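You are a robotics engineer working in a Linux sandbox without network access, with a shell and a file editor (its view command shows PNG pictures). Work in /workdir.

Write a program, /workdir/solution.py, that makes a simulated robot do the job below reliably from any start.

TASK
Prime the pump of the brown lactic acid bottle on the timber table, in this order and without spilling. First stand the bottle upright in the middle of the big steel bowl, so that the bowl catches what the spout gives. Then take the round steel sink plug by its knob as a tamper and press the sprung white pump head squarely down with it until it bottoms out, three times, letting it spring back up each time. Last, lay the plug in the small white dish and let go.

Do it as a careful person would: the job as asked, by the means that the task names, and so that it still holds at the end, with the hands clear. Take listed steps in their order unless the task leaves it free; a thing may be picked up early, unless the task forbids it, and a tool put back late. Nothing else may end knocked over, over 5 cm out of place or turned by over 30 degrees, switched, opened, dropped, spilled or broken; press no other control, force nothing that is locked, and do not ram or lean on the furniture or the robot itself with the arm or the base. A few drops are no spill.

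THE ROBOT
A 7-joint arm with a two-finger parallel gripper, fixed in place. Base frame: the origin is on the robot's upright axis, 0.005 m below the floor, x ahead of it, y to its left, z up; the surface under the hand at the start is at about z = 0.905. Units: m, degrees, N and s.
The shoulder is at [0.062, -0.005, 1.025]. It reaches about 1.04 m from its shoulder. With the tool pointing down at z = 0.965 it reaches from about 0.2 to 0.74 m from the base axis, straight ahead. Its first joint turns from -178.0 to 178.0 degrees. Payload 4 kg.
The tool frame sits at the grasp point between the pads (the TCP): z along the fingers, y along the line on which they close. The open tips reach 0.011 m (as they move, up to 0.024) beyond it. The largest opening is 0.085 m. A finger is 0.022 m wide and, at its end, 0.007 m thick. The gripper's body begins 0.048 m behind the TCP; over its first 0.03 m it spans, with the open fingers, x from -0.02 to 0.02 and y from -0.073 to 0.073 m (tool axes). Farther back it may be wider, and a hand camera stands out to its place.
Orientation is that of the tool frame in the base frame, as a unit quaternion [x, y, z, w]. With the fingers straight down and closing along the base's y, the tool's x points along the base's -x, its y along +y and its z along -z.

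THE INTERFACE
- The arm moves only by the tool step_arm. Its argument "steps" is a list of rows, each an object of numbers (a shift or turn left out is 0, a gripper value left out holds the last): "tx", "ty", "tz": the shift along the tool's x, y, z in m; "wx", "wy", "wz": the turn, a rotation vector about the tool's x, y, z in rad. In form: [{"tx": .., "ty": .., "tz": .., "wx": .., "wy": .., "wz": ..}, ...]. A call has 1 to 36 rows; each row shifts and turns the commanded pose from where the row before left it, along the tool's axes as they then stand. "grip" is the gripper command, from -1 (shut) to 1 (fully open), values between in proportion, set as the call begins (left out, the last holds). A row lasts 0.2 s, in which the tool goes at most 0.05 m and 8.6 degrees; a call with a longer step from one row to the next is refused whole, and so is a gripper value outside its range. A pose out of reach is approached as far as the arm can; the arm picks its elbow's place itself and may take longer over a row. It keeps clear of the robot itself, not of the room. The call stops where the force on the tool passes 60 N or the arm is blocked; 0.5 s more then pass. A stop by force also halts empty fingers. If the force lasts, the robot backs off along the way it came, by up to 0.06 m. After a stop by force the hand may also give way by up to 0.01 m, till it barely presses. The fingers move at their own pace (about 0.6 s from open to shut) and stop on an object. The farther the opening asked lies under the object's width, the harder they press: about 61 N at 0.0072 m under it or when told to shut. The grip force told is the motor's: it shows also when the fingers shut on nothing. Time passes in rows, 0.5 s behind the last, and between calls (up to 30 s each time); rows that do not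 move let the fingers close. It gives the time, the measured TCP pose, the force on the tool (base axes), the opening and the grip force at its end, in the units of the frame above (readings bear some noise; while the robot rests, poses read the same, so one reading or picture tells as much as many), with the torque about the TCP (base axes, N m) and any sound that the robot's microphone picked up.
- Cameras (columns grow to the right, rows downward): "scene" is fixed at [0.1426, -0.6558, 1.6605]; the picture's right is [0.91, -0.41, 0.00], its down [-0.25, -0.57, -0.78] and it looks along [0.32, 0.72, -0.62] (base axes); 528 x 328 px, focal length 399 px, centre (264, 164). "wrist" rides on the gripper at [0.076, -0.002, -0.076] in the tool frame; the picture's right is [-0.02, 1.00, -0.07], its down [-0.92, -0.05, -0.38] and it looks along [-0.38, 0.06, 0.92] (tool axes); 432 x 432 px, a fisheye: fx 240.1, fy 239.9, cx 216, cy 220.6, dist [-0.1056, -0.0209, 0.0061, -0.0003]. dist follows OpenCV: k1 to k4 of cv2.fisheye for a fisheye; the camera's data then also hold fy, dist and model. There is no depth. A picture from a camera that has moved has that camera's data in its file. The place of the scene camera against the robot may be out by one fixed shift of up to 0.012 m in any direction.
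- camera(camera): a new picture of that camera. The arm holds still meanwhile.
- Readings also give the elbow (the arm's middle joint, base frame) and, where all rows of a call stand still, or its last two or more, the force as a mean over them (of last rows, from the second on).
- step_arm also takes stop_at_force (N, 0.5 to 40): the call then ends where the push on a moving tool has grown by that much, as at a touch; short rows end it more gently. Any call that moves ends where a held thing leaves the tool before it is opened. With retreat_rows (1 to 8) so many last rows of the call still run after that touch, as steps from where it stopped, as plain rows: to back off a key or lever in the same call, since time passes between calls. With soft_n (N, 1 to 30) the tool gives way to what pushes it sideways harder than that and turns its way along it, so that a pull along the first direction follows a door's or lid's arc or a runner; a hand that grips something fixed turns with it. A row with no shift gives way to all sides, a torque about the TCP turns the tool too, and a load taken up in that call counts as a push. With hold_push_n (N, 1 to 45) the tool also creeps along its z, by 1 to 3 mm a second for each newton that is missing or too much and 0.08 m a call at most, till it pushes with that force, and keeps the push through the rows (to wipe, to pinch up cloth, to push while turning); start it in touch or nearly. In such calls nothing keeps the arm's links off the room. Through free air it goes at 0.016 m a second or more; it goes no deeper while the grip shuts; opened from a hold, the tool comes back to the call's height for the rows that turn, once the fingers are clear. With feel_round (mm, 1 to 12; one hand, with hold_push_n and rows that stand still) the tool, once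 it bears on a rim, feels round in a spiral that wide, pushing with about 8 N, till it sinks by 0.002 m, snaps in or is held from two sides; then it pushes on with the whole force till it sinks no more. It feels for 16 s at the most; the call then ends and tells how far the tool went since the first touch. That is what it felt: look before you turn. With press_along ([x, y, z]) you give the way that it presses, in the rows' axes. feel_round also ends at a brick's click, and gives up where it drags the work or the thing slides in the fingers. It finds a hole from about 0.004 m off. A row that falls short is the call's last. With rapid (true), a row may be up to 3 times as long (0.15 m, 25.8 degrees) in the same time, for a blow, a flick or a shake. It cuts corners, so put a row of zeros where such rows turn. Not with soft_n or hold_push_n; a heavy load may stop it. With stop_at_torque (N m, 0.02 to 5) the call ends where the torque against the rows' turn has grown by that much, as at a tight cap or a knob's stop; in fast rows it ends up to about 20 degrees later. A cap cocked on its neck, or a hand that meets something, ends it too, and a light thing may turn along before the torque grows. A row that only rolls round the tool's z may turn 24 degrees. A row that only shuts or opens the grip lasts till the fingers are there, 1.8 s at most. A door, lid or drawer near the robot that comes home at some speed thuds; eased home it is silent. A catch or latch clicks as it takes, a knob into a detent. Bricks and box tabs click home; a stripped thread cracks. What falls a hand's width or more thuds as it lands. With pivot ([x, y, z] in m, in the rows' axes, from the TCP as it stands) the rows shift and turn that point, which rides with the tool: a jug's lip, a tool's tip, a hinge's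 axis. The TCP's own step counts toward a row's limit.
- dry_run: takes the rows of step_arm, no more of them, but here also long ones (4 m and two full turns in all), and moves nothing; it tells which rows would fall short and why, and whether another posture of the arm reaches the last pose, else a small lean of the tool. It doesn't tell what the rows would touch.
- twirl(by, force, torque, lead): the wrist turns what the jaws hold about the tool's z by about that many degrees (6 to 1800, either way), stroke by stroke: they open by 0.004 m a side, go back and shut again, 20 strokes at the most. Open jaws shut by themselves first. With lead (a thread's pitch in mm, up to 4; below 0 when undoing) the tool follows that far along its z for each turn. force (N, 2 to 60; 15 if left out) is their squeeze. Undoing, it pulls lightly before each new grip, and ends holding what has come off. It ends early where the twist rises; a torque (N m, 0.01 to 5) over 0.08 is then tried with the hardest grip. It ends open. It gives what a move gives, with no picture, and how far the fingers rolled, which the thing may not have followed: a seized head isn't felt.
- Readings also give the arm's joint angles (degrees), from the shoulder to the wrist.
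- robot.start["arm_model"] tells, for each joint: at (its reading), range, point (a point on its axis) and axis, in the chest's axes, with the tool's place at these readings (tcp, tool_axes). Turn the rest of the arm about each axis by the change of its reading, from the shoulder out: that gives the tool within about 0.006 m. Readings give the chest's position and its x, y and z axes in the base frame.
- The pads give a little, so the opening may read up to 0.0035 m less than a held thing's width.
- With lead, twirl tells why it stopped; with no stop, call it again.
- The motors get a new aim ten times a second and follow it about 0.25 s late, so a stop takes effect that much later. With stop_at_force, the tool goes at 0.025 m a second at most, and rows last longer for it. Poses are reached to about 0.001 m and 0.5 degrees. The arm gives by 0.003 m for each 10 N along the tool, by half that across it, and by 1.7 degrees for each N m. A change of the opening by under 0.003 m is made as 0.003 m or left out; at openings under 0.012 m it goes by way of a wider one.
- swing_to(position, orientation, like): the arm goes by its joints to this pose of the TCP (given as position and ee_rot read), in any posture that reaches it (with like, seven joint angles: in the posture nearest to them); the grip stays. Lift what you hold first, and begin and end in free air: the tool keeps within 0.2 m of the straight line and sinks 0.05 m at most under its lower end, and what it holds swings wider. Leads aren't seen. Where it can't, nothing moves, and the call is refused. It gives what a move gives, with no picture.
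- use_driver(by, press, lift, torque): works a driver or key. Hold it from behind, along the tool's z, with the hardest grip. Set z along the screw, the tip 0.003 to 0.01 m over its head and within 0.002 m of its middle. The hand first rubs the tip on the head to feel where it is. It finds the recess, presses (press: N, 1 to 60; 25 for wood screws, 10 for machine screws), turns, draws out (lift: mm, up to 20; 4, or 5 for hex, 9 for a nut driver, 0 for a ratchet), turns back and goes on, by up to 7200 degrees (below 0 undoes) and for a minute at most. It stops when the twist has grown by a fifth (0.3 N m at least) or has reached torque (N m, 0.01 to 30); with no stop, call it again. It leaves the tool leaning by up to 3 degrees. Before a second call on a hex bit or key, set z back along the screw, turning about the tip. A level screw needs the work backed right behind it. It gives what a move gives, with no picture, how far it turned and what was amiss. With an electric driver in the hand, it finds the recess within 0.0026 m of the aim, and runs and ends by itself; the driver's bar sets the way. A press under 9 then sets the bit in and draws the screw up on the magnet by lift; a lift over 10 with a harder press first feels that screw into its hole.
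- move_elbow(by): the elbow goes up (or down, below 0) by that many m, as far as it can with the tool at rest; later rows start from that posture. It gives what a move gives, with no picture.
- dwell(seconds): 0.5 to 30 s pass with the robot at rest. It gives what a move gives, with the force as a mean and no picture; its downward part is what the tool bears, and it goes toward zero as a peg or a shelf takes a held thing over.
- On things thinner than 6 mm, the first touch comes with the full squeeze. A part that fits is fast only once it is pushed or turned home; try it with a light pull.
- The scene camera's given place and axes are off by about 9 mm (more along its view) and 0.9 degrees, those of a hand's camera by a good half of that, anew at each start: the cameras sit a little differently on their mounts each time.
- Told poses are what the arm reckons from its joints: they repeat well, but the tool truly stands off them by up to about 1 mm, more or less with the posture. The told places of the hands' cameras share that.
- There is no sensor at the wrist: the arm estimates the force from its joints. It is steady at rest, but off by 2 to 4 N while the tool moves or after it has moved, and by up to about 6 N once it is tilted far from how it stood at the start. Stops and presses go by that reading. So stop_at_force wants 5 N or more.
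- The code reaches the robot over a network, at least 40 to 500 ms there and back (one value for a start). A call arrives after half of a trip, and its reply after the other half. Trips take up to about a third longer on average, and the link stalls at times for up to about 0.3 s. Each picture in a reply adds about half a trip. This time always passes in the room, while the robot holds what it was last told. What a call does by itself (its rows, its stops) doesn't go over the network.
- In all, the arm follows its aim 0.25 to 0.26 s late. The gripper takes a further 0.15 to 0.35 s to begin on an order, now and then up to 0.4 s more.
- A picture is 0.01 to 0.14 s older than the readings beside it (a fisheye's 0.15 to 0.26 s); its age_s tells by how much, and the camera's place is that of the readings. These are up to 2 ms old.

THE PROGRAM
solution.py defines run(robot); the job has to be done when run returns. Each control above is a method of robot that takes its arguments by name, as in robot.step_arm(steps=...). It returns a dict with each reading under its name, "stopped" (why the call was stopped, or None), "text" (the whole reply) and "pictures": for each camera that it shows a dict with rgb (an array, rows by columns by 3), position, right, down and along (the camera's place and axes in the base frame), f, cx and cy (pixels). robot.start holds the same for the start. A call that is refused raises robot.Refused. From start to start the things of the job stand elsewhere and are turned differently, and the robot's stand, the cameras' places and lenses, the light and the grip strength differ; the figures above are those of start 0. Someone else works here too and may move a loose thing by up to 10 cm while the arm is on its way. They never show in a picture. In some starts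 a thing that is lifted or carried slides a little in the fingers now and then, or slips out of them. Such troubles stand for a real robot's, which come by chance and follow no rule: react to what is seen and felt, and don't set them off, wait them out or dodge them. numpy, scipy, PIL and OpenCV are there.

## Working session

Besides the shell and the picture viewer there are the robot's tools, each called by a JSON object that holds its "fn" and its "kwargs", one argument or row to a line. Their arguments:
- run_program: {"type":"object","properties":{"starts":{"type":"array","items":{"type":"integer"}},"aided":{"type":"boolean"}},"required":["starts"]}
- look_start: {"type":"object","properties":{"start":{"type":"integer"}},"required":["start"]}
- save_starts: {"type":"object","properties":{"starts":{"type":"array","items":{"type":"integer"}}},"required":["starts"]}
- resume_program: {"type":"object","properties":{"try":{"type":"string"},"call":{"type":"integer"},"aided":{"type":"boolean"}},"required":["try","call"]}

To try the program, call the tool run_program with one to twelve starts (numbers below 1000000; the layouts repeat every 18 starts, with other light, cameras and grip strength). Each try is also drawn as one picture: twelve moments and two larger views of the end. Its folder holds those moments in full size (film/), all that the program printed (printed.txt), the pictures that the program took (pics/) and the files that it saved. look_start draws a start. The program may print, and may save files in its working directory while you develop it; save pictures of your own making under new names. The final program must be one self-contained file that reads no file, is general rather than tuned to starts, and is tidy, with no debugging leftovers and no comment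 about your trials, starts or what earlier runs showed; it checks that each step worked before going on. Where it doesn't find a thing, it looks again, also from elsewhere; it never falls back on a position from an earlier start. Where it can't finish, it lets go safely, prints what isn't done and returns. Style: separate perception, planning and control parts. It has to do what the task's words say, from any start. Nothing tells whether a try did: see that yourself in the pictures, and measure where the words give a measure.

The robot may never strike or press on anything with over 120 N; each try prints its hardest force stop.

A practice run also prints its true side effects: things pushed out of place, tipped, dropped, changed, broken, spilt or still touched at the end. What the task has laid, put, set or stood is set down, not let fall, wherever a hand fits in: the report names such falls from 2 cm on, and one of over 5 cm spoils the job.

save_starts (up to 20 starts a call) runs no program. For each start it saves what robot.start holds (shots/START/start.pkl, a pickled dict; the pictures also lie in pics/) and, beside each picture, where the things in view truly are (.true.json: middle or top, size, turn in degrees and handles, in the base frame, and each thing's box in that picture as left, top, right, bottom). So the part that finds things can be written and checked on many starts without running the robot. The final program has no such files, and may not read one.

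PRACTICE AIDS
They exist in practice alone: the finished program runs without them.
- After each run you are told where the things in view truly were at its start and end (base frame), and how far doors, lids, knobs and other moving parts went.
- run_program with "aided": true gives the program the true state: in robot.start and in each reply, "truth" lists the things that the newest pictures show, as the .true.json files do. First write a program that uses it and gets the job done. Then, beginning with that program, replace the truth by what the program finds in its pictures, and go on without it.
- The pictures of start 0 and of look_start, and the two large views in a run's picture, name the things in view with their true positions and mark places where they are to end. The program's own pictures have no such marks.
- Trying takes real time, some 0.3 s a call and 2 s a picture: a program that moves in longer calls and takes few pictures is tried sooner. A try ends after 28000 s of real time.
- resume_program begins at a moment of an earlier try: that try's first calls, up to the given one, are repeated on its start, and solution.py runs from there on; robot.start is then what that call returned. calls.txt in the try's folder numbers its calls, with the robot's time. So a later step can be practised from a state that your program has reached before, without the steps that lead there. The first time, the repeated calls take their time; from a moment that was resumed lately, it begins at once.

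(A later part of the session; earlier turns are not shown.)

View /workdir/dev/z.png

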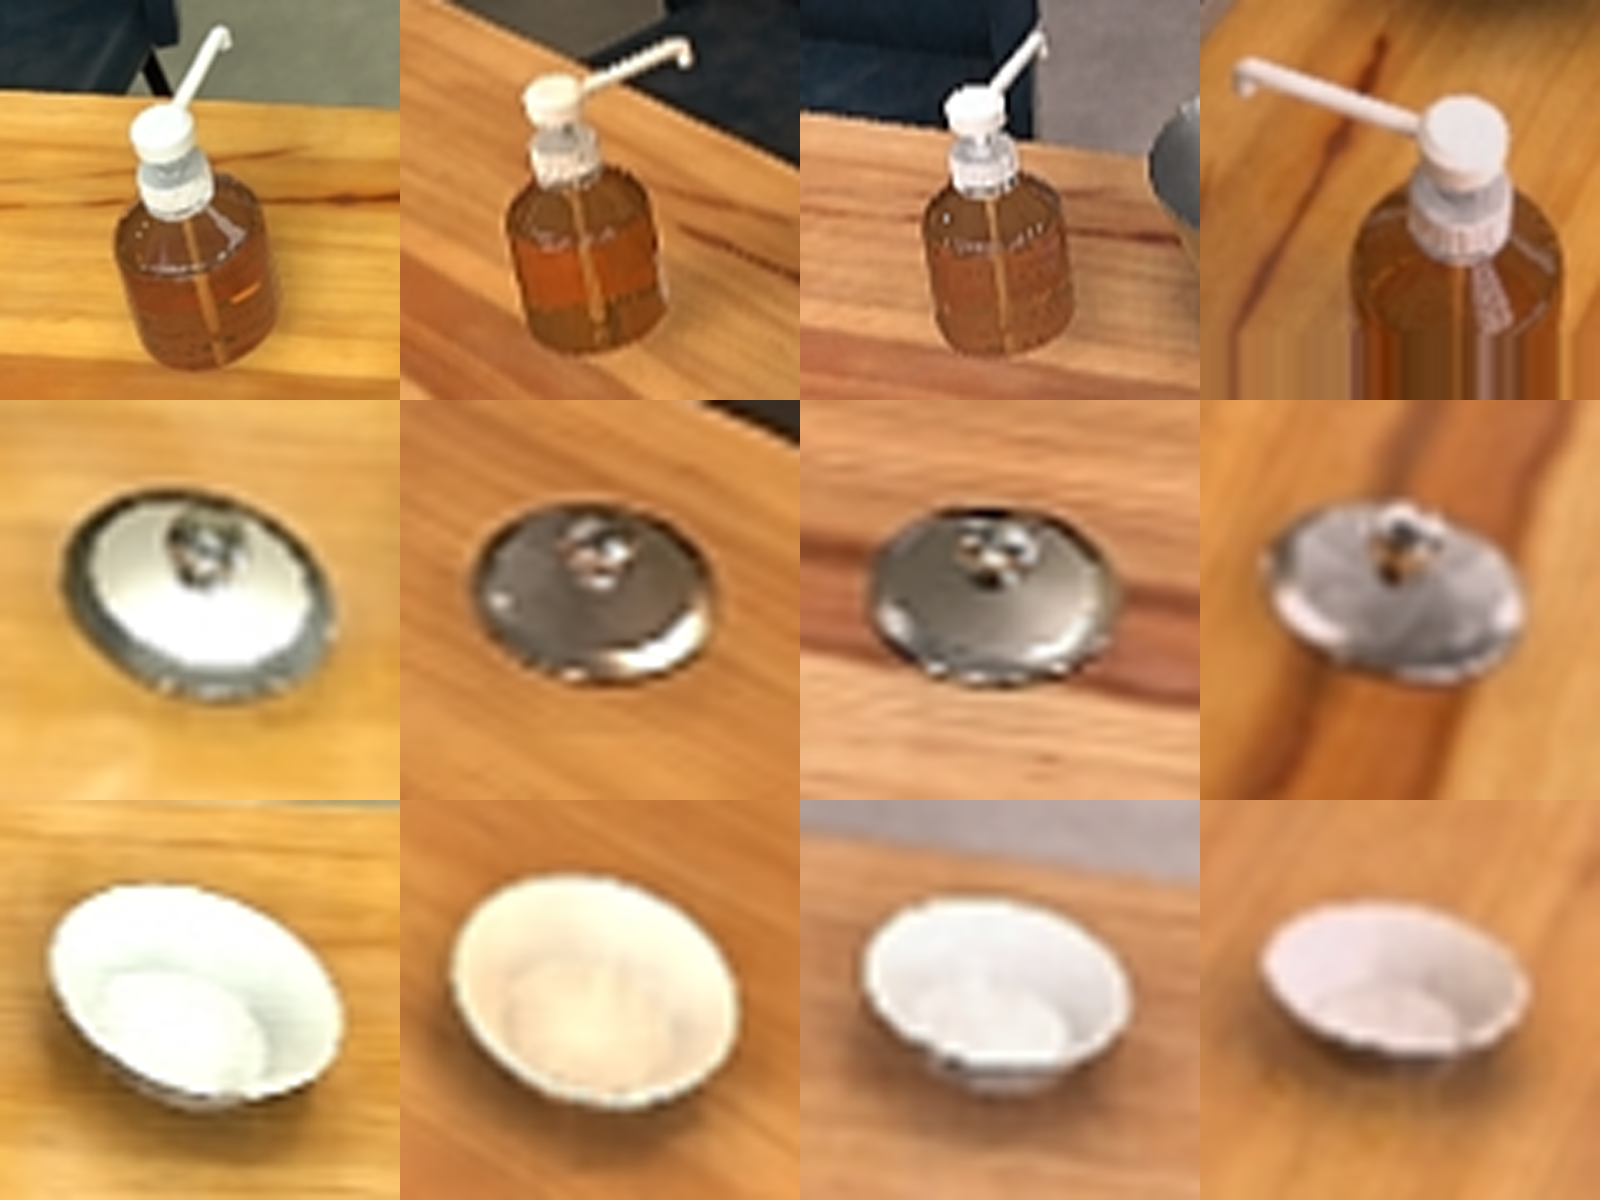

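```bash
cd /workdir; cat > solution.py <<'EOF'
import numpy as np, pickle
from scipy.spatial.transform import Rotation as Rot
DOWN = Rot.from_quat([0,1,0,0])
def ori(yaw=0,pitch=0):
    return Rot.from_euler('z',yaw,degrees=True)*DOWN*Rot.from_euler('y',pitch,degrees=True)
class Arm:
    def __init__(s,robot): s.r=robot; s.last=robot.start; s.log=[]
    @property
    def p(s): return np.array(s.last['position'])
    @property
    def R(s): return Rot.from_quat(s.last['ee_rot'])
    def go(s,p,R=None,step=.04,**kw):
        p0,R0=s.p,s.R; R=R0 if R is None else R
        w=(R0.inv()*R).as_rotvec(); d=np.array(p)-p0
        n=int(max(1,np.ceil(np.linalg.norm(d)/step),np.ceil(np.linalg.norm(w)/.14)))
        rows=[]
        for i in range(n):
            t=(R0*Rot.from_rotvec(w*i/n)).inv().apply(d/n)
            rows.append(dict(zip('tx ty tz wx wy wz'.split(),map(float,[*t,*(w/n)]))))
        s.last=s.r.step_arm(steps=rows,**kw)
        print(np.round(p,4),s.last['position'],s.last['wrist_force'],s.last['stopped'],s.last['clock'],list(s.last.get('pictures',{})),s.last['joint angles'])
        return s.last
    def pic(s,c='wrist'):
        r=s.r.camera(camera=c); s.log.append(r); return r
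def run(robot):
    a=Arm(robot)
    print(robot.start['truth'])
    tr=robot.start['truth']
    T={t['name']:t for t in (tr['things'] if isinstance(tr,dict) else tr)}
    b=np.array(T['acid pump']['handles'][0]); pl=np.array(T['plug']['handles'][0]); bw=np.array(T['kitchen bowl']['top']); di=np.array(T['weighing dish']['centre'])
    r=a.go(b+[0,0,.15],ori()); print(r['text']); print(r.keys()); r=a.pic(); print(r['text'],r.keys())
    a.go(b+[0,0,.06],ori()); a.pic()
    a.go(b+[.07,0,.06],ori()); a.pic()
    a.go(b+[0,0,.04],ori(90)); a.pic()
    a.go(b+[0,-.07,.04],ori(90)); a.pic()
    a.go(b+[0,-.07,-.08],ori(90)); a.pic()
    a.go(b+[0,-.07,.1],ori(90))
    a.go(bw+[0,0,.25],ori()); a.pic()
    a.go(bw+[0,0,.15],ori()); a.pic()
    a.go(pl+[0,0,.15],ori()); a.pic()
    a.go(pl+[0,0,.06],ori()); a.pic()
    a.go(pl+[0,0,.01],ori()); a.pic()
    a.go(pl+[-.02,0,.03],ori(0,-45)); a.pic()
    a.go(pl+[-.03,0,.03],ori(0,-60)); a.pic()
    a.go(pl+[0,0,.1],ori())
    a.go(di+[0,0,.1],ori()); a.pic()
    pickle.dump(a.log,open('log.pkl','wb'))
EOF
```

```text
(no output)
```

{"fn": "run_program", "kwargs": {
  "starts": [7],
  "aided": true
}}

```text
start 7: the program ran to its end; ended at 28 s after 30 calls; force stops 0; side effects: none; picture: runs/002_start7/film.png
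truly, at the start (base frame, m): lactic acid bottle middle [0.503, -0.129, 0.967], turned -87.0 degrees; kitchen bowl top [0.639, 0.181, 0.911], turned 153.0 degrees; plug middle [0.368, 0.303, 0.921], turned -3.0 degrees; acid pump middle [0.488, -0.13, 1.052], slid to -0.0 (shut 0.0, open 0.013); weighing dish middle [0.423, 0.457, 0.919], turned 82.0 degrees; mixing bowl middle [0.639, 0.181, 0.953], turned 153.0 degrees; calibration key middle [0.645, 0.359, 0.933], slid to -0.0 (shut 0.0, open 0.002); rinse beaker middle [0.613, 0.478, 0.955], turned -83.0 degrees; pH meter middle [0.628, 0.353, 0.919], turned -160.0 degrees
truly, at the end (base frame, m): lactic acid bottle middle [0.503, -0.129, 0.967], turned -87.0 degrees; kitchen bowl top [0.639, 0.181, 0.911], turned 153.0 degrees; plug middle [0.368, 0.206, 0.921], turned -3.0 degrees; acid pump middle [0.488, -0.13, 1.052], slid to -0.0 (shut 0.0, open 0.013); weighing dish middle [0.423, 0.457, 0.919], turned 82.0 degrees; rinse beaker middle [0.613, 0.478, 0.955], turned -83.0 degrees; calibration key middle [0.645, 0.359, 0.933], slid to -0.0 (shut 0.0, open 0.002); pH meter middle [0.628, 0.353, 0.919], turned -160.0 degrees; water beaker middle [0.71, 0.525, 0.955], turned -108.0 degrees; mixing bowl middle [0.639, 0.181, 0.953], turned 153.0 degrees; kitchen scale tare button middle [0.58, 0.816, 0.926], slid to -0.0 (shut 0.0, open 0.002)
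truly, parts that move: acid pump slides from 0 (shut) to 13 (open) mm: -0 at the start, -0 to -0 on the way, -0 at the end; calibration key slides from 0 (shut) to 2 (open) mm: -0 at the start, -0 to -0 on the way, -0 at the end; pH meter switch slides from 0 (shut) to 8 (open) mm: 0 at the start, 0 to 0 on the way, 0 at the end; kitchen scale tare button slides from 0 (shut) to 2 (open) mm: -0 at the start, -0 to -0 on the way, -0 at the end
.0, 0.0, 0.0]
wrist_force: [1.2, -0.5, 0.1]
ft_torque: [-0.04, 0.09, -0.09]
opening: 0.0853
gripper_force: 0.1
joint angles: [-40.9, 33.5, -66.9, 44.0, 34.6, 116.7, 175.3]
elbow: [0.2261, -0.1558, 1.3791]
joints allow a turn about the tool's z of: [360.0, 0.0]
chest position: [0.0001, 0.0001, 1.0249]
chest axes: [[1.0, 0.0, 0.0], [0.0, 1.0, 0.0], [0.0, 0.0, 1.0]]
dict_keys(['stopped', 'text', 'clock', 'position', 'ee_rot', 'wrist_force', 'ft_torque', 'opening', 'gripper_force', 'joint angles', 'elbow', "joints allow a turn about the tool's z of", 'chest position', 'chest axes', 'truth', 'pictures'])
taken dict_keys(['stopped', 'text', 'taken', 'truth', 'pictures'])
[ 0.503 -0.129  1.123] [0.5025, -0.1306, 1.1225] [1.9, 0.0, 0.2] None 6.0 [] [-50.7, 33.6, -68.6, 65.7, 31.4, 99.1, 171.5]
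[ 0.573 -0.129  1.123] [0.5733, -0.1284, 1.1215] [-0.9, -0.4, 0.5] None 7.0 [] [-36.6, 41.6, -62.6, 48.4, 37.5, 105.7, 173.0]
[ 0.503 -0.129  1.103] [0.5582, -0.1293, 1.1178] [3.3, 0.4, 0.7] None 8.5 [] [-41.9, 54.1, -100.6, 54.0, 64.3, 117.4, 175.1]
[ 0.503 -0.199  1.103] [0.5583, -0.129, 1.1178] [2.7, 0.6, 1.0] None 9.3 [] [-41.8, 54.1, -100.5, 53.9, 64.2, 117.5, 175.6]
[ 0.503 -0.199  0.983] [0.5564, -0.1293, 1.1147] [2.6, 0.9, 1.7] None 10.1 [] [-42.4, 54.7, -101.7, 55.2, 64.8, 117.5, 175.6]
[ 0.503 -0.199  1.163] [0.556, -0.1283, 1.1148] [2.7, 0.4, 0.8] None 10.9 [] [-42.7, 54.6, -101.9, 56.0, 64.8, 117.1, 175.6]
[0.639 0.181 1.161] [0.6254, 0.1269, 1.1551] [0.5, -1.1, -0.9] None 13.8 [] [8.3, 46.8, -28.6, 17.0, 23.2, 117.7, 165.8]
[0.639 0.181 1.061] [0.6391, 0.1807, 1.061] [1.2, -0.4, -0.5] None 15.1 [] [8.8, 46.9, -29.2, 36.5, 21.3, 99.6, 153.9]
[0.368 0.303 1.08 ] [0.367, 0.3032, 1.0815] [1.7, -0.9, 0.7] None 17.3 [] [19.0, 20.3, -37.3, 79.5, 12.1, 84.2, 124.3]
[0.368 0.303 0.99 ] [0.3682, 0.3028, 0.9895] [0.8, -1.1, 0.8] None 18.5 [] [19.1, 24.3, -36.3, 91.7, 14.7, 69.3, 121.7]
[0.368 0.303 0.94 ] [0.3685, 0.3034, 0.9402] [0.8, -0.7, 1.7] None 19.5 [] [20.4, 27.2, -35.0, 97.4, 17.7, 61.0, 118.9]
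[0.348 0.303 0.96 ] [0.3483, 0.3021, 0.9605] [2.8, -0.4, -0.2] None 21.5 [] [70.8, 16.6, -7.4, 125.9, 67.6, 50.8, 50.3]
[0.338 0.303 0.96 ] [0.3378, 0.3033, 0.9604] [3.1, -0.8, 0.9] None 22.5 [] [87.8, 25.4, -0.1, 131.7, 79.3, 61.7, 26.2]
[0.368 0.303 1.03 ] [0.3668, 0.3028, 1.0283] [0.2, 0.7, 0.4] None 25.9 [] [25.1, 20.4, -27.5, 87.3, 9.7, 74.8, 126.3]
[0.423 0.457 1.019] [0.4232, 0.4573, 1.0205] [0.8, -0.1, -1.2] None 28.2 [] [41.1, 42.3, -25.3, 52.3, 16.8, 88.4, 119.1]
```

```bash
cd /workdir; ls runs/*/ runs/*/pics; head -c 2500 runs/002_start7/printed.txt; cat runs/002_start7/calls.txt | head -10; python3 -c "
import pickle,numpy as np,cv2
L=pickle.load(open('runs/002_start7/log.pkl','rb'))
I=[r['pictures']['wrist']['rgb'][...,::-1] for r in L]
I=[I[i] for i in (0,1,2,3,6,7,8,9,10,11,12,13)]
cv2.imwrite('dev/z.png',np.vstack([np.hstack(I[4*r:4*r+4]) for r in range(3)]))
"
```

```text
runs/002_start7/:
calls.txt
film
film.png
log.pkl
pics
printed.txt
solution.py

runs/002_start7/pics:
000_scene.json
000_scene.png
000_wrist.json
000_wrist.png
002_wrist.json
002_wrist.png
005_wrist.json
005_wrist.png
007_wrist.json
007_wrist.png
009_wrist.json
009_wrist.png
011_wrist.json
011_wrist.png
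013_wrist.json
013_wrist.png
017_wrist.json
017_wrist.png
019_wrist.json
019_wrist.png
021_wrist.json
021_wrist.png
023_wrist.json
023_wrist.png
026_wrist.json
026_wrist.png
028_wrist.json
028_wrist.png
030_wrist.json
030_wrist.png
034_wrist.json
034_wrist.png
[{'name': 'lactic acid bottle', 'centre': [0.503, -0.129, 0.967], 'size': [0.08, 0.08, 0.119], 'yaw': -87.0, 'tilt': 0, 'foot_top_z': [0.907, 1.026]}, {'name': 'kitchen bowl', 'top': [0.639, 0.181, 0.911], 'size': [0.073, 0.073], 'yaw': 153.0}, {'name': 'plug', 'centre': [0.368, 0.303, 0.921], 'size': [0.068, 0.068, 0.027], 'yaw': -3.0, 'tilt': 0, 'foot_top_z': [0.907, 0.934], 'handles': [[0.368, 0.303, 0.93]]}, {'name': 'acid pump', 'centre': [0.488, -0.13, 1.052], 'handles': [[0.503, -0.129, 1.063]], 'moves': 'slides', 'axis': [0.0, 0.0, -1.0], 'now': -0.0, 'shut_open': [0.0, 0.013]}, {'name': 'weighing dish', 'centre': [0.423, 0.457, 0.919], 'size': [0.08, 0.08, 0.024], 'yaw': 82.0, 'tilt': 0, 'foot_top_z': [0.907, 0.931]}, {'name': 'mixing bowl', 'centre': [0.639, 0.181, 0.953], 'size': [0.2, 0.2, 0.091], 'yaw': 153.0, 'tilt': 0, 'foot_top_z': [0.907, 0.998]}, {'name': 'calibration key', 'centre': [0.645, 0.359, 0.933], 'moves': 'slides', 'axis': [0.0, 0.0, -1.0], 'now': -0.0, 'shut_open': [0.0, 0.002]}, {'name': 'rinse beaker', 'centre': [0.613, 0.478, 0.955], 'size': [0.075, 0.075, 0.096], 'yaw': -83.0, 'tilt': 0, 'foot_top_z': [0.907, 1.003]}, {'name': 'pH meter', 'centre': [0.628, 0.353, 0.919], 'size': [0.198, 0.034, 0.024], 'yaw': -160.0, 'tilt': 0, 'foot_top_z': [0.907, 0.931]}]
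[ 0.503 -0.129  1.213] [0.5037, -0.1275, 1.2138] [1.2, -0.5, 0.1] None 4.0 [] [-40.9, 33.5, -66.9, 44.0, 34.6, 116.7, 175.3]
clock: 4.0
position: [0.5037, -0.1275, 1.2138]
ee_rot: [0.0, 1.0, 0.0, 0.0]
wrist_force: [1.2, -0.5, 0.1]
ft_torque: [-0.04, 0.09, -0.09]
opening: 0.0853
gripper_force: 0.1
joint angles: [-40.9, 33.5, -66.9, 44.0, 34.6, 116.7, 175.3]
elbow: [0.2261, -0.1558, 1.3791]
joints allow a turn about the tool's z of: [360.0, 0.0]
chest position: [0.0001, 0.0001, 1.0249]
chest axes: [[1.0, 0.0, 0.0], [0.0, 1.0, 0.0], [0.0, 0.0, 1.0]]
dict_keys(['stopped', 'text', 'clock', 'position', 'ee_rot', 'wrist_force', 'ft_torque', 'opening', 'gripper_force', 'joint angles', 'elbow', "joints allow a turn about the tool's z of", 'chest position', 'chest axes', 'truth', 'pictures'])
taken dict_keys(['stopped', 'text', 'taken', 'truth', 'pictures'])
[ 0.503 -0.129  1.123] [0.5025, -0.1306, 1.1225] [1.9, 0.0, 0.2] None 6.0 [] [-50.7, 33.6, -68.6, 65.7, 31.4, 99.1, 171.5]
[ 0.573 -0.129  1.123] [0.5733, -0.1284, 1.1215] [-0.9, -0.4, 0.5] None 7.0 [] [-36.6, 41.6, -62.6, 48.4, 37.5, 105.7, 173.0]
[ 0.503 -0.129  1.103] [0.5582, -0.1293, 1.1178] [3.3, 0.4, 0.7] None 8.5 [] [-1 4.0 s step_arm
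2 4.1 s camera
3 6.0 s step_arm
4 6.1 s camera
5 7.0 s step_arm
6 7.1 s camera
7 8.5 s step_arm
8 8.5 s camera
9 9.3 s step_arm
10 9.3 s camera
```

View /workdir/dev/z.png

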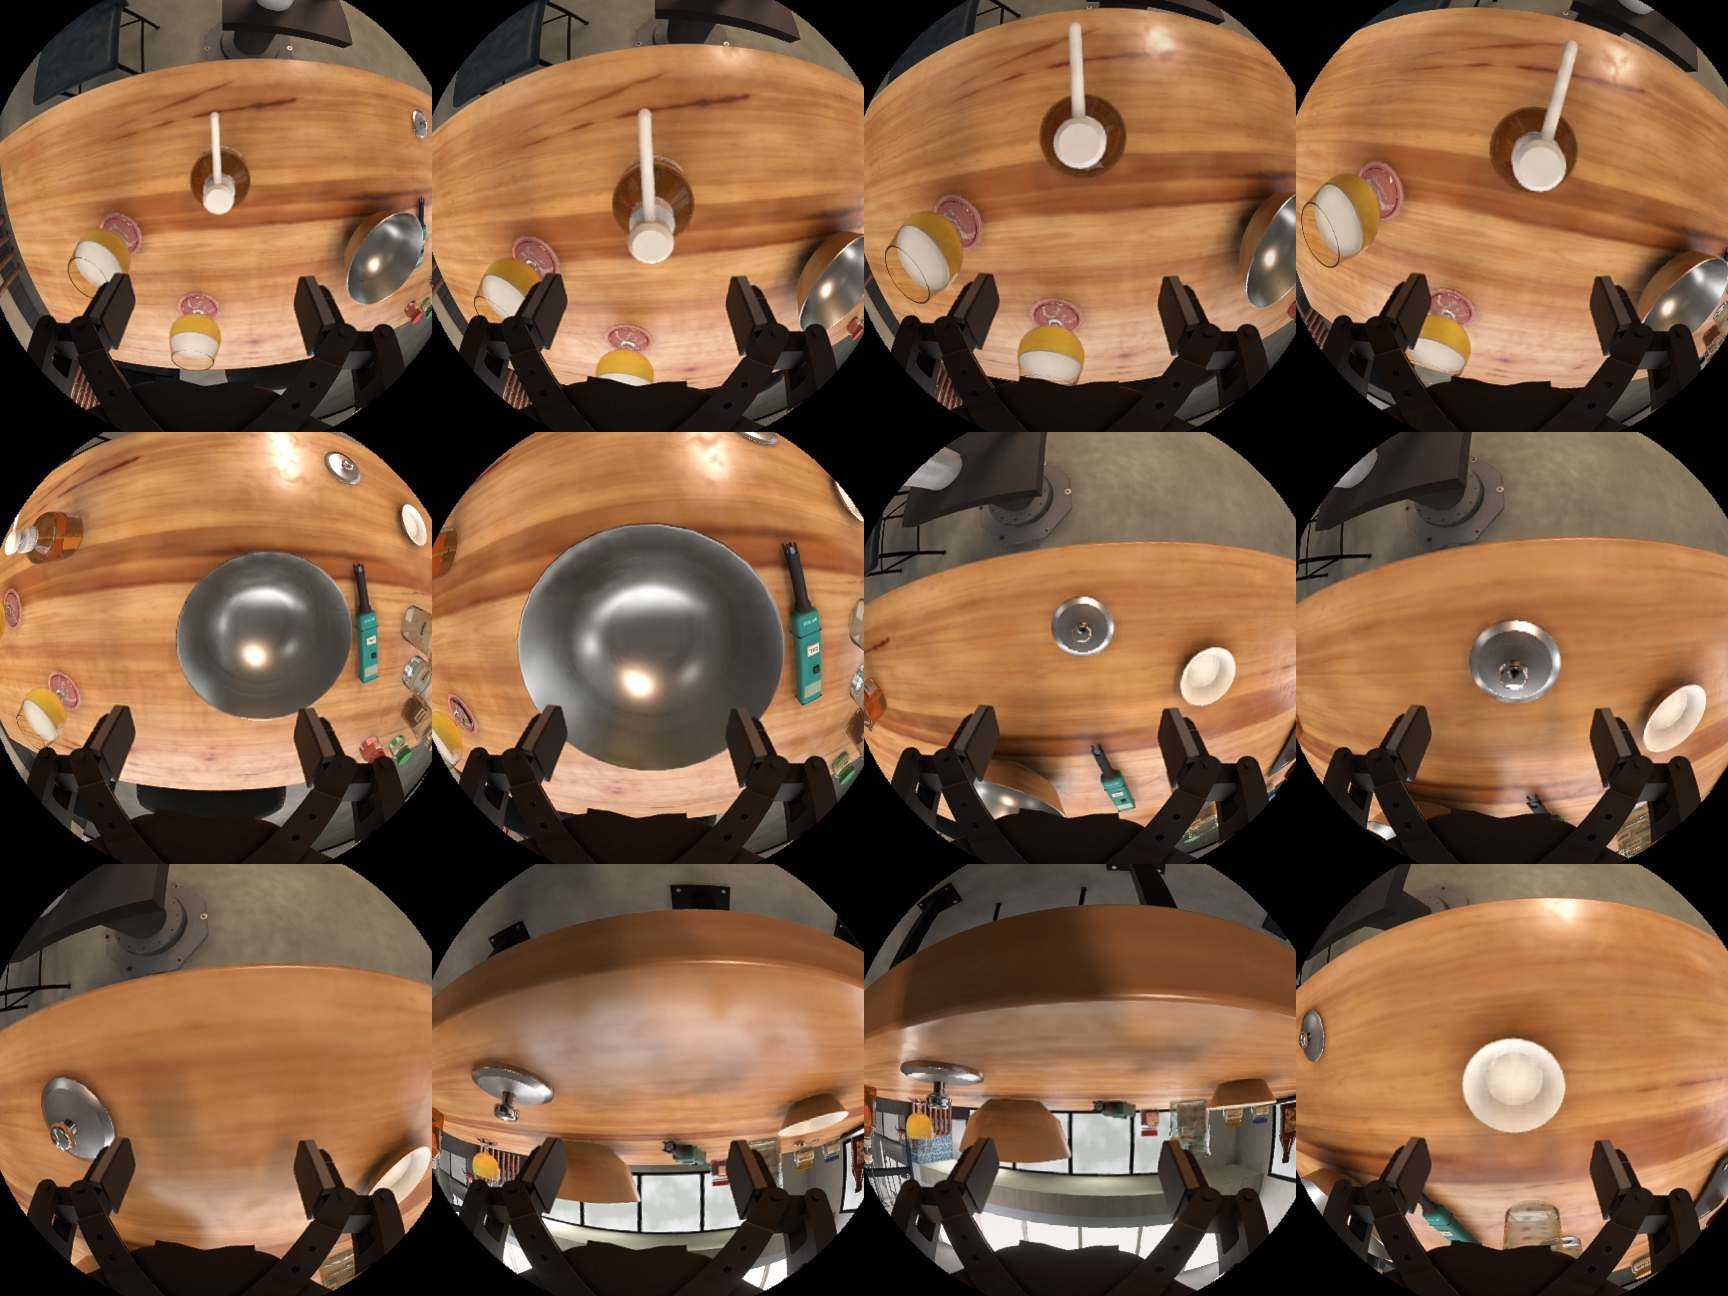

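View /workdir/runs/002_start7/film.png

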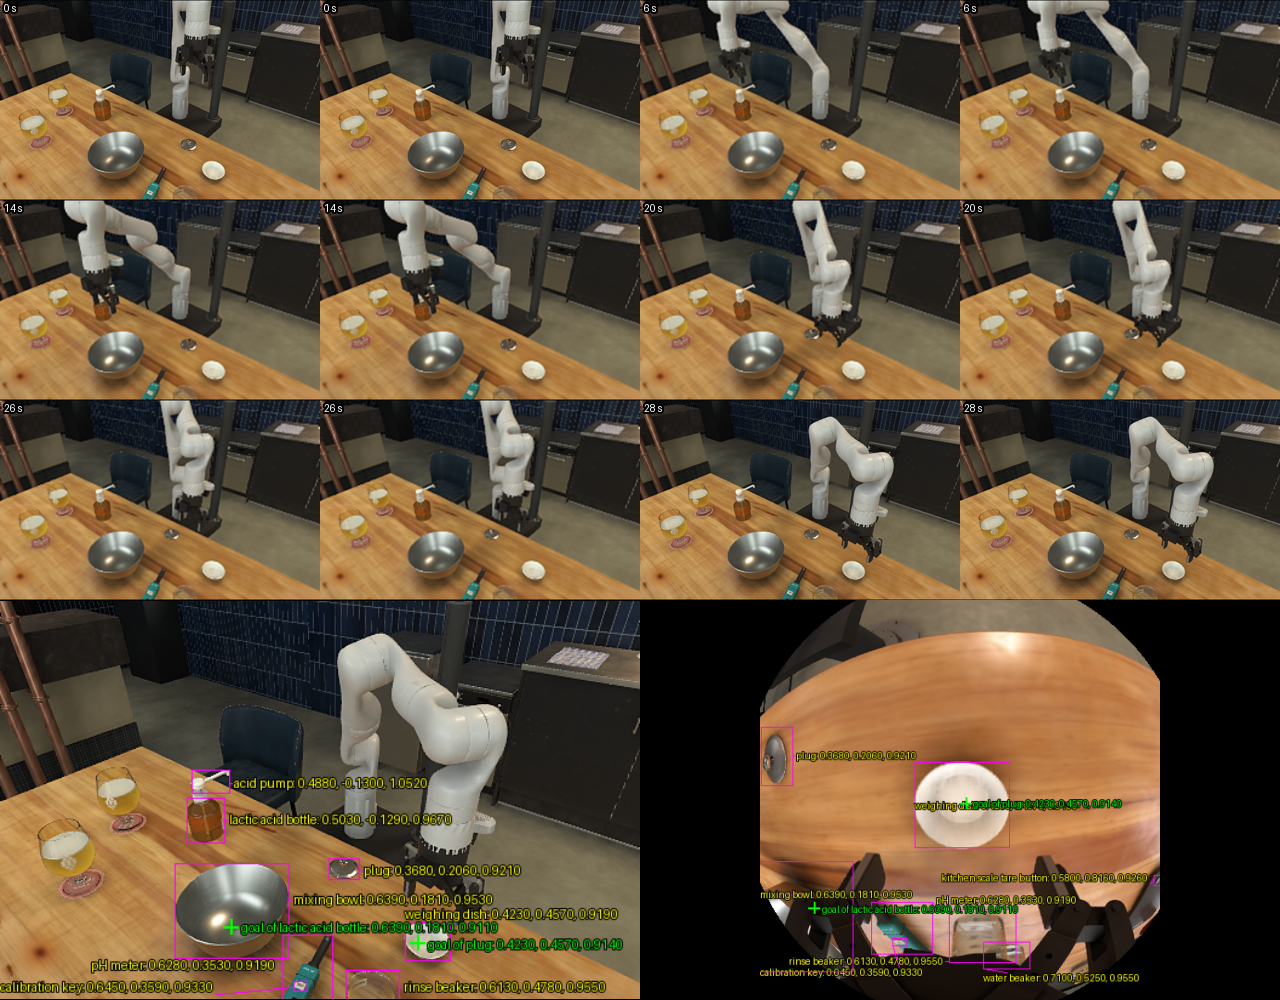

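```bash
cd /workdir; cat > dev/base.py <<'EOF'
import numpy as np, pickle
from scipy.spatial.transform import Rotation as Rot
def ori(az=0,tilt=0):
    return Rot.from_euler('z',az,degrees=True)*Rot.from_quat([1,0,0,0])*Rot.from_euler('y',tilt,degrees=True)
def azim(p): return np.degrees(np.arctan2(p[1],p[0]-.06))
class Arm:
    def __init__(s,robot): s.r=robot; s.last=robot.start; s.log=[]; s.T={}; s.upd(robot.start)
    def upd(s,r):
        for t in r.get('truth',[]): s.T[t['name']]=t
    @property
    def p(s): return np.array(s.last['position'])
    @property
    def R(s): return Rot.from_quat(s.last['ee_rot'])
    def show(s,tag):
        l=s.last; s.upd(l)
        print(tag,l['position'],'F',l['wrist_force'],l['opening'],l['gripper_force'],l['stopped'],l['clock'],np.round(l['joint angles']).astype(int).tolist(),{k:v for k,v in l.items() if k not in ('stopped', 'text', 'clock', 'position', 'ee_rot', 'wrist_force', 'ft_torque', 'opening', 'gripper_force', 'joint angles', 'elbow', "joints allow a turn about the tool's z of", 'chest position', 'chest axes', 'truth', 'pictures')})
    def go(s,p,R=None,step=.04,still=1,**kw):
        p0,R0=s.p,s.R; R=R0 if R is None else R
        w=(R0.inv()*R).as_rotvec(); d=np.array(p)-p0
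        n=int(max(1,np.ceil(np.linalg.norm(d)/step),np.ceil(np.linalg.norm(w)/.14)))
        rows=[]
        for i in range(n):
            t=(R0*Rot.from_rotvec(w*i/n)).inv().apply(d/n)
            rows.append(dict(zip('tx ty tz wx wy wz'.split(),map(float,[*t,*(w/n)]))))
        s.last=s.r.step_arm(steps=rows+[{'tx':0.}]*still,**kw)
        s.show(np.round(p,4))
        return s.last
    def grip(s,w):
        s.last=s.r.step_arm(steps=[{'tx':0.}]*3,grip=float(np.clip(w/.085*2-1,-1,1))); s.show('grip %.3f'%w)
    def swing(s,p,R,like):
        s.last=s.r.swing_to(position=list(map(float,p)),orientation=R.as_quat().tolist(),like=like); s.show('swing')
    def pic(s,c='wrist',tag=''):
        r=s.r.camera(camera=c); s.upd(r); r['state']={k:v for k,v in s.last.items() if k!='pictures'}; r['tag']=tag; s.log.append(r); return r
    def save(s): pickle.dump(s.log,open('log.pkl','wb'))
EOF
cat dev/base.py > solution.py; cat >> solution.py <<'EOF'
def run(robot):
    a=Arm(robot); T=a.T
    b=np.array(T['acid pump']['handles'][0]); pl=np.array(T['plug']['handles'][0])
    p=np.array([.5,a.p[1],1.25])
    a.swing(p,ori(azim(p),22),[azim(p),10,0,70,0,80,0]); a.go(p); a.pic()
    a.go(b+[0,.08,.1],ori(-90,30))
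    a.go(b+[0,.06,-.02],ori(-90,70)); a.pic()
    a.go(b+[0,.06,-.07],ori(-90,80)); a.pic()
    a.go(b+[0,.03,-.04],ori(-90,85)); a.pic()
    a.go(b+[0,.08,.1],ori(-90,30))
    a.go(pl+[0,-.05,.2],ori(45,30))
    a.go(pl+[0,-.05,.1],ori(90,30))
    a.go(pl+[0,-.04,.02],ori(90,60)); a.pic()
    a.go(pl+[0,-.05,.1],ori(90,20))
    for w in (.06,.045,.03,.015,0,.085):
        a.grip(w); a.pic()
    print(robot.dry_run(steps=[{'tx':.5}]))
    a.save()
EOF
```

```text
(no output)
```

{"fn": "run_program", "kwargs": {
  "starts": [14],
  "aided": true
}}

```text
start 14: the program ran to its end; ended at 46 s after 29 calls; force stops 0; side effects: none; picture: runs/003_start14/film.png
truly, at the start (base frame, m): lactic acid bottle middle [0.433, -0.252, 0.954], turned -86.0 degrees; kitchen bowl top [0.679, -0.047, 0.898], turned 8.0 degrees; plug middle [0.403, 0.265, 0.908], turned -122.0 degrees; acid pump middle [0.418, -0.253, 1.04], slid to -0.0 (shut 0.0, open 0.013); weighing dish middle [0.294, 0.279, 0.906], turned -160.0 degrees; acid pump collar middle [0.433, -0.252, 0.96], turned -86.0 degrees
truly, at the end (base frame, m): lactic acid bottle middle [0.433, -0.252, 0.954], turned -86.0 degrees; kitchen bowl top [0.679, -0.047, 0.898], turned 8.0 degrees; plug middle [0.403, 0.265, 0.908], turned -122.0 degrees; acid pump middle [0.418, -0.253, 1.04], slid to -0.0 (shut 0.0, open 0.013); weighing dish middle [0.294, 0.279, 0.906], turned -160.0 degrees; calibration key middle [0.597, 0.224, 0.92], slid to -0.0 (shut 0.0, open 0.002); pH meter middle [0.583, 0.236, 0.906], turned 139.0 degrees; rinse beaker middle [0.566, 0.359, 0.942], turned -155.0 degrees; pH meter switch middle [0.62, 0.208, 0.921], slid to 0.0 (shut 0.0, open 0.008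); water beaker middle [0.7, 0.431, 0.942], turned -104.0 degrees; wort beaker middle [0.76, 0.339, 0.942], turned 178.0 degrees; mixing bowl middle [0.679, -0.047, 0.94], turned 8.0 degrees
truly, parts that move: acid pump slides from 0 (shut) to 13 (open) mm: -0 at the start, -0 to -0 on the way, -0 at the end; calibration key slides from 0 (shut) to 2 (open) mm: -0 at the start, -0 to -0 on the way, -0 at the end; pH meter switch slides from 0 (shut) to 8 (open) mm: 0 at the start, 0 to 0 on the way, 0 at the end
0, 64, 91] {'mean force': [0.44, 1.01, -0.71]}
grip 0.085 [0.4033, 0.2155, 1.0173] F [0.4, 0.9, -0.7] 0.0852 0.0 None 45.0 [49, 11, 38, 106, -30, 64, 91] {'mean force': [0.43, 0.98, -0.69]}
{'stopped': None, 'text': 'would fall short: row 1 (row 1: joint 4 at its end (1 is at the shoulder); short by 0.09 m and 0.0 degrees; no clear posture reaches the last pose from here; it does with the tool turned by [30.0, 0.0, 0.0] degrees about the base axes)', 'would fall short': 'row 1 (row 1: joint 4 at its end (1 is at the shoulder); short by 0.09 m and 0.0 degrees; no clear posture reaches the last pose from here; it does with the tool turned by [30.0, 0.0, 0.0] degrees about the base axes)', 'truth': [{'name': 'lactic acid bottle', 'centre': [0.433, -0.252, 0.954], 'size': [0.08, 0.08, 0.119], 'yaw': -86.0, 'tilt': 0, 'foot_top_z': [0.894, 1.013]}, {'name': 'kitchen bowl', 'top': [0.679, -0.047, 0.898], 'size': [0.073, 0.073], 'yaw': 8.0}, {'name': 'plug', 'centre': [0.403, 0.265, 0.908], 'size': [0.068, 0.068, 0.027], 'yaw': -122.0, 'tilt': 0, 'foot_top_z': [0.894, 0.921], 'handles': [[0.403, 0.265, 0.917]]}, {'name': 'acid pump', 'centre': [0.418, -0.253, 1.04], 'handles': [[0.433, -0.252, 1.05]], 'moves': 'slides', 'axis': [0.0, 0.0, -1.0], 'now': -0.0, 'shut_open':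 [0.0, 0.013]}, {'name': 'weighing dish', 'centre': [0.294, 0.279, 0.906], 'size': [0.08, 0.08, 0.024], 'yaw': -160.0, 'tilt': 0, 'foot_top_z': [0.894, 0.918]}, {'name': 'calibration key', 'centre': [0.597, 0.224, 0.92], 'moves': 'slides', 'axis': [0.0, 0.0, -1.0], 'now': -0.0, 'shut_open': [0.0, 0.002]}, {'name': 'pH meter', 'centre': [0.583, 0.236, 0.906], 'size': [0.198, 0.034, 0.024], 'yaw': 139.0, 'tilt': 0, 'foot_top_z': [0.894, 0.918]}, {'name': 'rinse beaker', 'centre': [0.566, 0.359, 0.942], 'size': [0.075, 0.075, 0.096], 'yaw': -155.0, 'tilt': 0, 'foot_top_z': [0.894, 0.99]}, {'name': 'pH meter switch', 'centre': [0.62, 0.208, 0.921], 'handles': [[0.62, 0.208, 0.923]], 'moves': 'slides', 'axis': [-0.66, -0.75, 0.0], 'now': 0.0, 'shut_open': [0.0, 0.008]}, {'name': 'water beaker', 'centre': [0.7, 0.431, 0.942], 'size': [0.075, 0.075, 0.096], 'yaw': -104.0, 'tilt': 0, 'foot_top_z': [0.894, 0.99]}, {'name': 'wort beaker', 'centre': [0.76, 0.339, 0.942], 'size': [0.075, 0.075, 0.096], 'yaw': 178.0, 'tilt': 0, 'foot_top_z': [0.894, 0.99]}, {'name': 'mixing bowl', 'centre': [0.679, -0.047, 0.94], 'size': [0.2, 0.2, 0.091], 'yaw': 8.0, 'tilt': 0, 'foot_top_z': [0.894, 0.985]}], 'pictures': {}}
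```

```bash
cd /workdir; head -18 runs/003_start14/printed.txt | cut -c1-200; cat > dev/cam.py <<'EOF'
import numpy as np, cv2
def project(p,X):
    M=np.array([p['right'],p['down'],p['along']]); c=(np.asarray(X)-p['position'])@M.T
    if 'dist' not in p: return np.stack([p['cx']+p['f']*c[...,0]/c[...,2],p['cy']+p['f']*c[...,1]/c[...,2]],-1)
    r=np.hypot(c[...,0],c[...,1])+1e-12; th=np.arctan2(r,c[...,2]); k=p['dist']
    d=th*(1+k[0]*th**2+k[1]*th**4+k[2]*th**6+k[3]*th**8)/r
    return np.stack([p['cx']+p['f']*d*c[...,0],p['cy']+p['fy']*d*c[...,1]],-1)
def warp(p,X):
    u=project(p,X).astype(np.float32); return cv2.remap(p['rgb'][...,::-1].copy(),u[...,0],u[...,1],cv2.INTER_CUBIC)
EOF
python3 -c "
import pickle,numpy as np,cv2,sys
sys.path.insert(0,'dev');from cam import *
L=pickle.load(open('runs/003_start14/log.pkl','rb'))
O=[]
for i,c,s,w in ((2,[.433,-.252,.894],5000,500),(3,[.433,-.252,.894],5000,700),(4,[.403,.265,.894],7000,560)):
    p=L[i]['pictures']['wrist']
    u,v=np.meshgrid(np.arange(w),np.arange(900))
    x0=w-(250 if i<4 else 280)
    X=np.stack([c[0]+(u-x0)/s,c[1]+0*u,c[2]+(850-v)/s],-1)
    a=warp(p,X)
    for z in range(0,170,10):
        y=int(850-z*s/1000); cv2.line(a,(0,y),(w,y),(0,255,0),1) if z%20==0 else None; cv2.putText(a,str(z),(0,y),0,.4,(0,0,255))
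    for x in range(-90,50,10): cv2.line(a,(int(x0+x*s/1000),0),(int(x0+x*s/1000),900 if x%20==0 else 20),(255,255,0),1)
    O.append(a)
cv2.imwrite('dev/z.png',np.hstack(O))
I=[L[i]['pictures']['wrist']['rgb'][...,::-1] for i in (0,4,5,7,8,9)]
cv2.imwrite('dev/z2.png',np.vstack([np.hstack(I[3*r:3*r+3]) for r in range(2)]))
"
```

```text
swing [0.5001, -0.152, 1.2496] F [-0.3, -0.5, -1.9] 0.0852 0.1 None 8.3 [-17, 7, 3, 66, -1, 86, 1] {}
[ 0.5    -0.1518  1.25  ] [0.5, -0.1519, 1.2497] F [-0.3, -0.5, -1.9] 0.0852 0.0 None 9.5 [-17, 7, 3, 66, -1, 86, 1] {}
[ 0.433 -0.172  1.15 ] [0.4326, -0.172, 1.1508] F [0.8, 0.7, 0.1] 0.0852 0.1 None 12.6 [-1, 8, 1, 86, 30, 85, -90] {}
[ 0.433 -0.192  1.03 ] [0.4334, -0.1921, 1.0299] F [-0.9, -0.9, 0.8] 0.0852 0.0 None 14.5 [23, 29, 12, 116, 64, 77, -143] {}
[ 0.433 -0.192  0.98 ] [0.4323, -0.1919, 0.9804] F [-0.4, -0.1, -1.2] 0.0852 0.0 None 16.3 [26, 43, 14, 118, 68, 77, -159] {}
[ 0.433 -0.222  1.01 ] [0.4338, -0.2225, 1.0098] F [-0.8, 1.6, -0.6] 0.0852 0.2 None 18.0 [25, 43, 17, 119, 72, 79, -159] {}
[ 0.433 -0.172  1.15 ] [0.4323, -0.1714, 1.1505] F [-0.3, 0.2, -1.7] 0.0852 0.1 None 20.7 [8, 8, 13, 86, 28, 84, -88] {}
[0.403 0.215 1.117] [0.4037, 0.2154, 1.1156] F [2.4, -1.6, -1.4] 0.0852 0.1 None 25.1 [44, -8, 16, 108, -8, 51, 22] {}
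[0.403 0.215 1.017] [0.4033, 0.2145, 1.0167] F [0.5, -0.2, 0.0] 0.0852 0.0 None 27.6 [36, 11, 31, 110, -40, 64, 104] {}
[0.403 0.225 0.937] [0.4019, 0.2244, 0.9372] F [1.2, -1.2, -1.5] 0.0852 0.2 None 29.6 [0, 32, 10, 125, -72, 70, 156] {}
[0.403 0.215 1.017] [0.4034, 0.2155, 1.0174] F [0.4, 1.1, -0.7] 0.0852 0.0 None 32.1 [49, 11, 38, 106, -30, 64, 91] {}
grip 0.060 [0.4033, 0.2155, 1.0173] F [0.4, 1.0, -0.7] 0.06 0.1 None 33.9 [49, 11, 38, 106, -30, 64, 91] {'mean force': [0.44, 1.02, -0.7]}
grip 0.045 [0.4033, 0.2155, 1.0173] F [0.5, 1.1, -0.7] 0.0453 0.2 None 36.0 [49, 11, 38, 106, -30, 64, 91] {'mean force': [0.46, 1.02, -0.72]}
grip 0.030 [0.4033, 0.2155, 1.0173] F [0.4, 1.0, -0.8] 0.03 0.1 None 38.1 [49, 11, 38, 106, -30, 64, 91] {'mean force': [0.45, 1.02, -0.72]}
grip 0.015 [0.4033, 0.2155, 1.0173] F [0.4, 1.0, -0.7] 0.0153 0.1 None 40.2 [49, 11, 38, 106, -30, 64, 91] {'mean force': [0.45, 1.03, -0.71]}
grip 0.000 [0.4033, 0.2155, 1.0173] F [0.5, 1.0, -0.7] 0.0 51.0 None 42.4 [49, 11, 38, 106, -30, 64, 91] {'mean force': [0.44, 1.01, -0.71]}
grip 0.085 [0.4033, 0.2155, 1.0173] F [0.4, 0.9, -0.7] 0.0852 0.0 None 45.0 [49, 11, 38, 106, -30, 64, 91] {'mean force': [0.43, 0.98, -0.69]}
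{'stopped': None, 'text': 'would fall short: row 1 (row 1: joint 4 at its end (1 is at the shoulder); short by 0.09 m and 0.0 degrees; no clear posture reaches the last pose from here; it does with th
```

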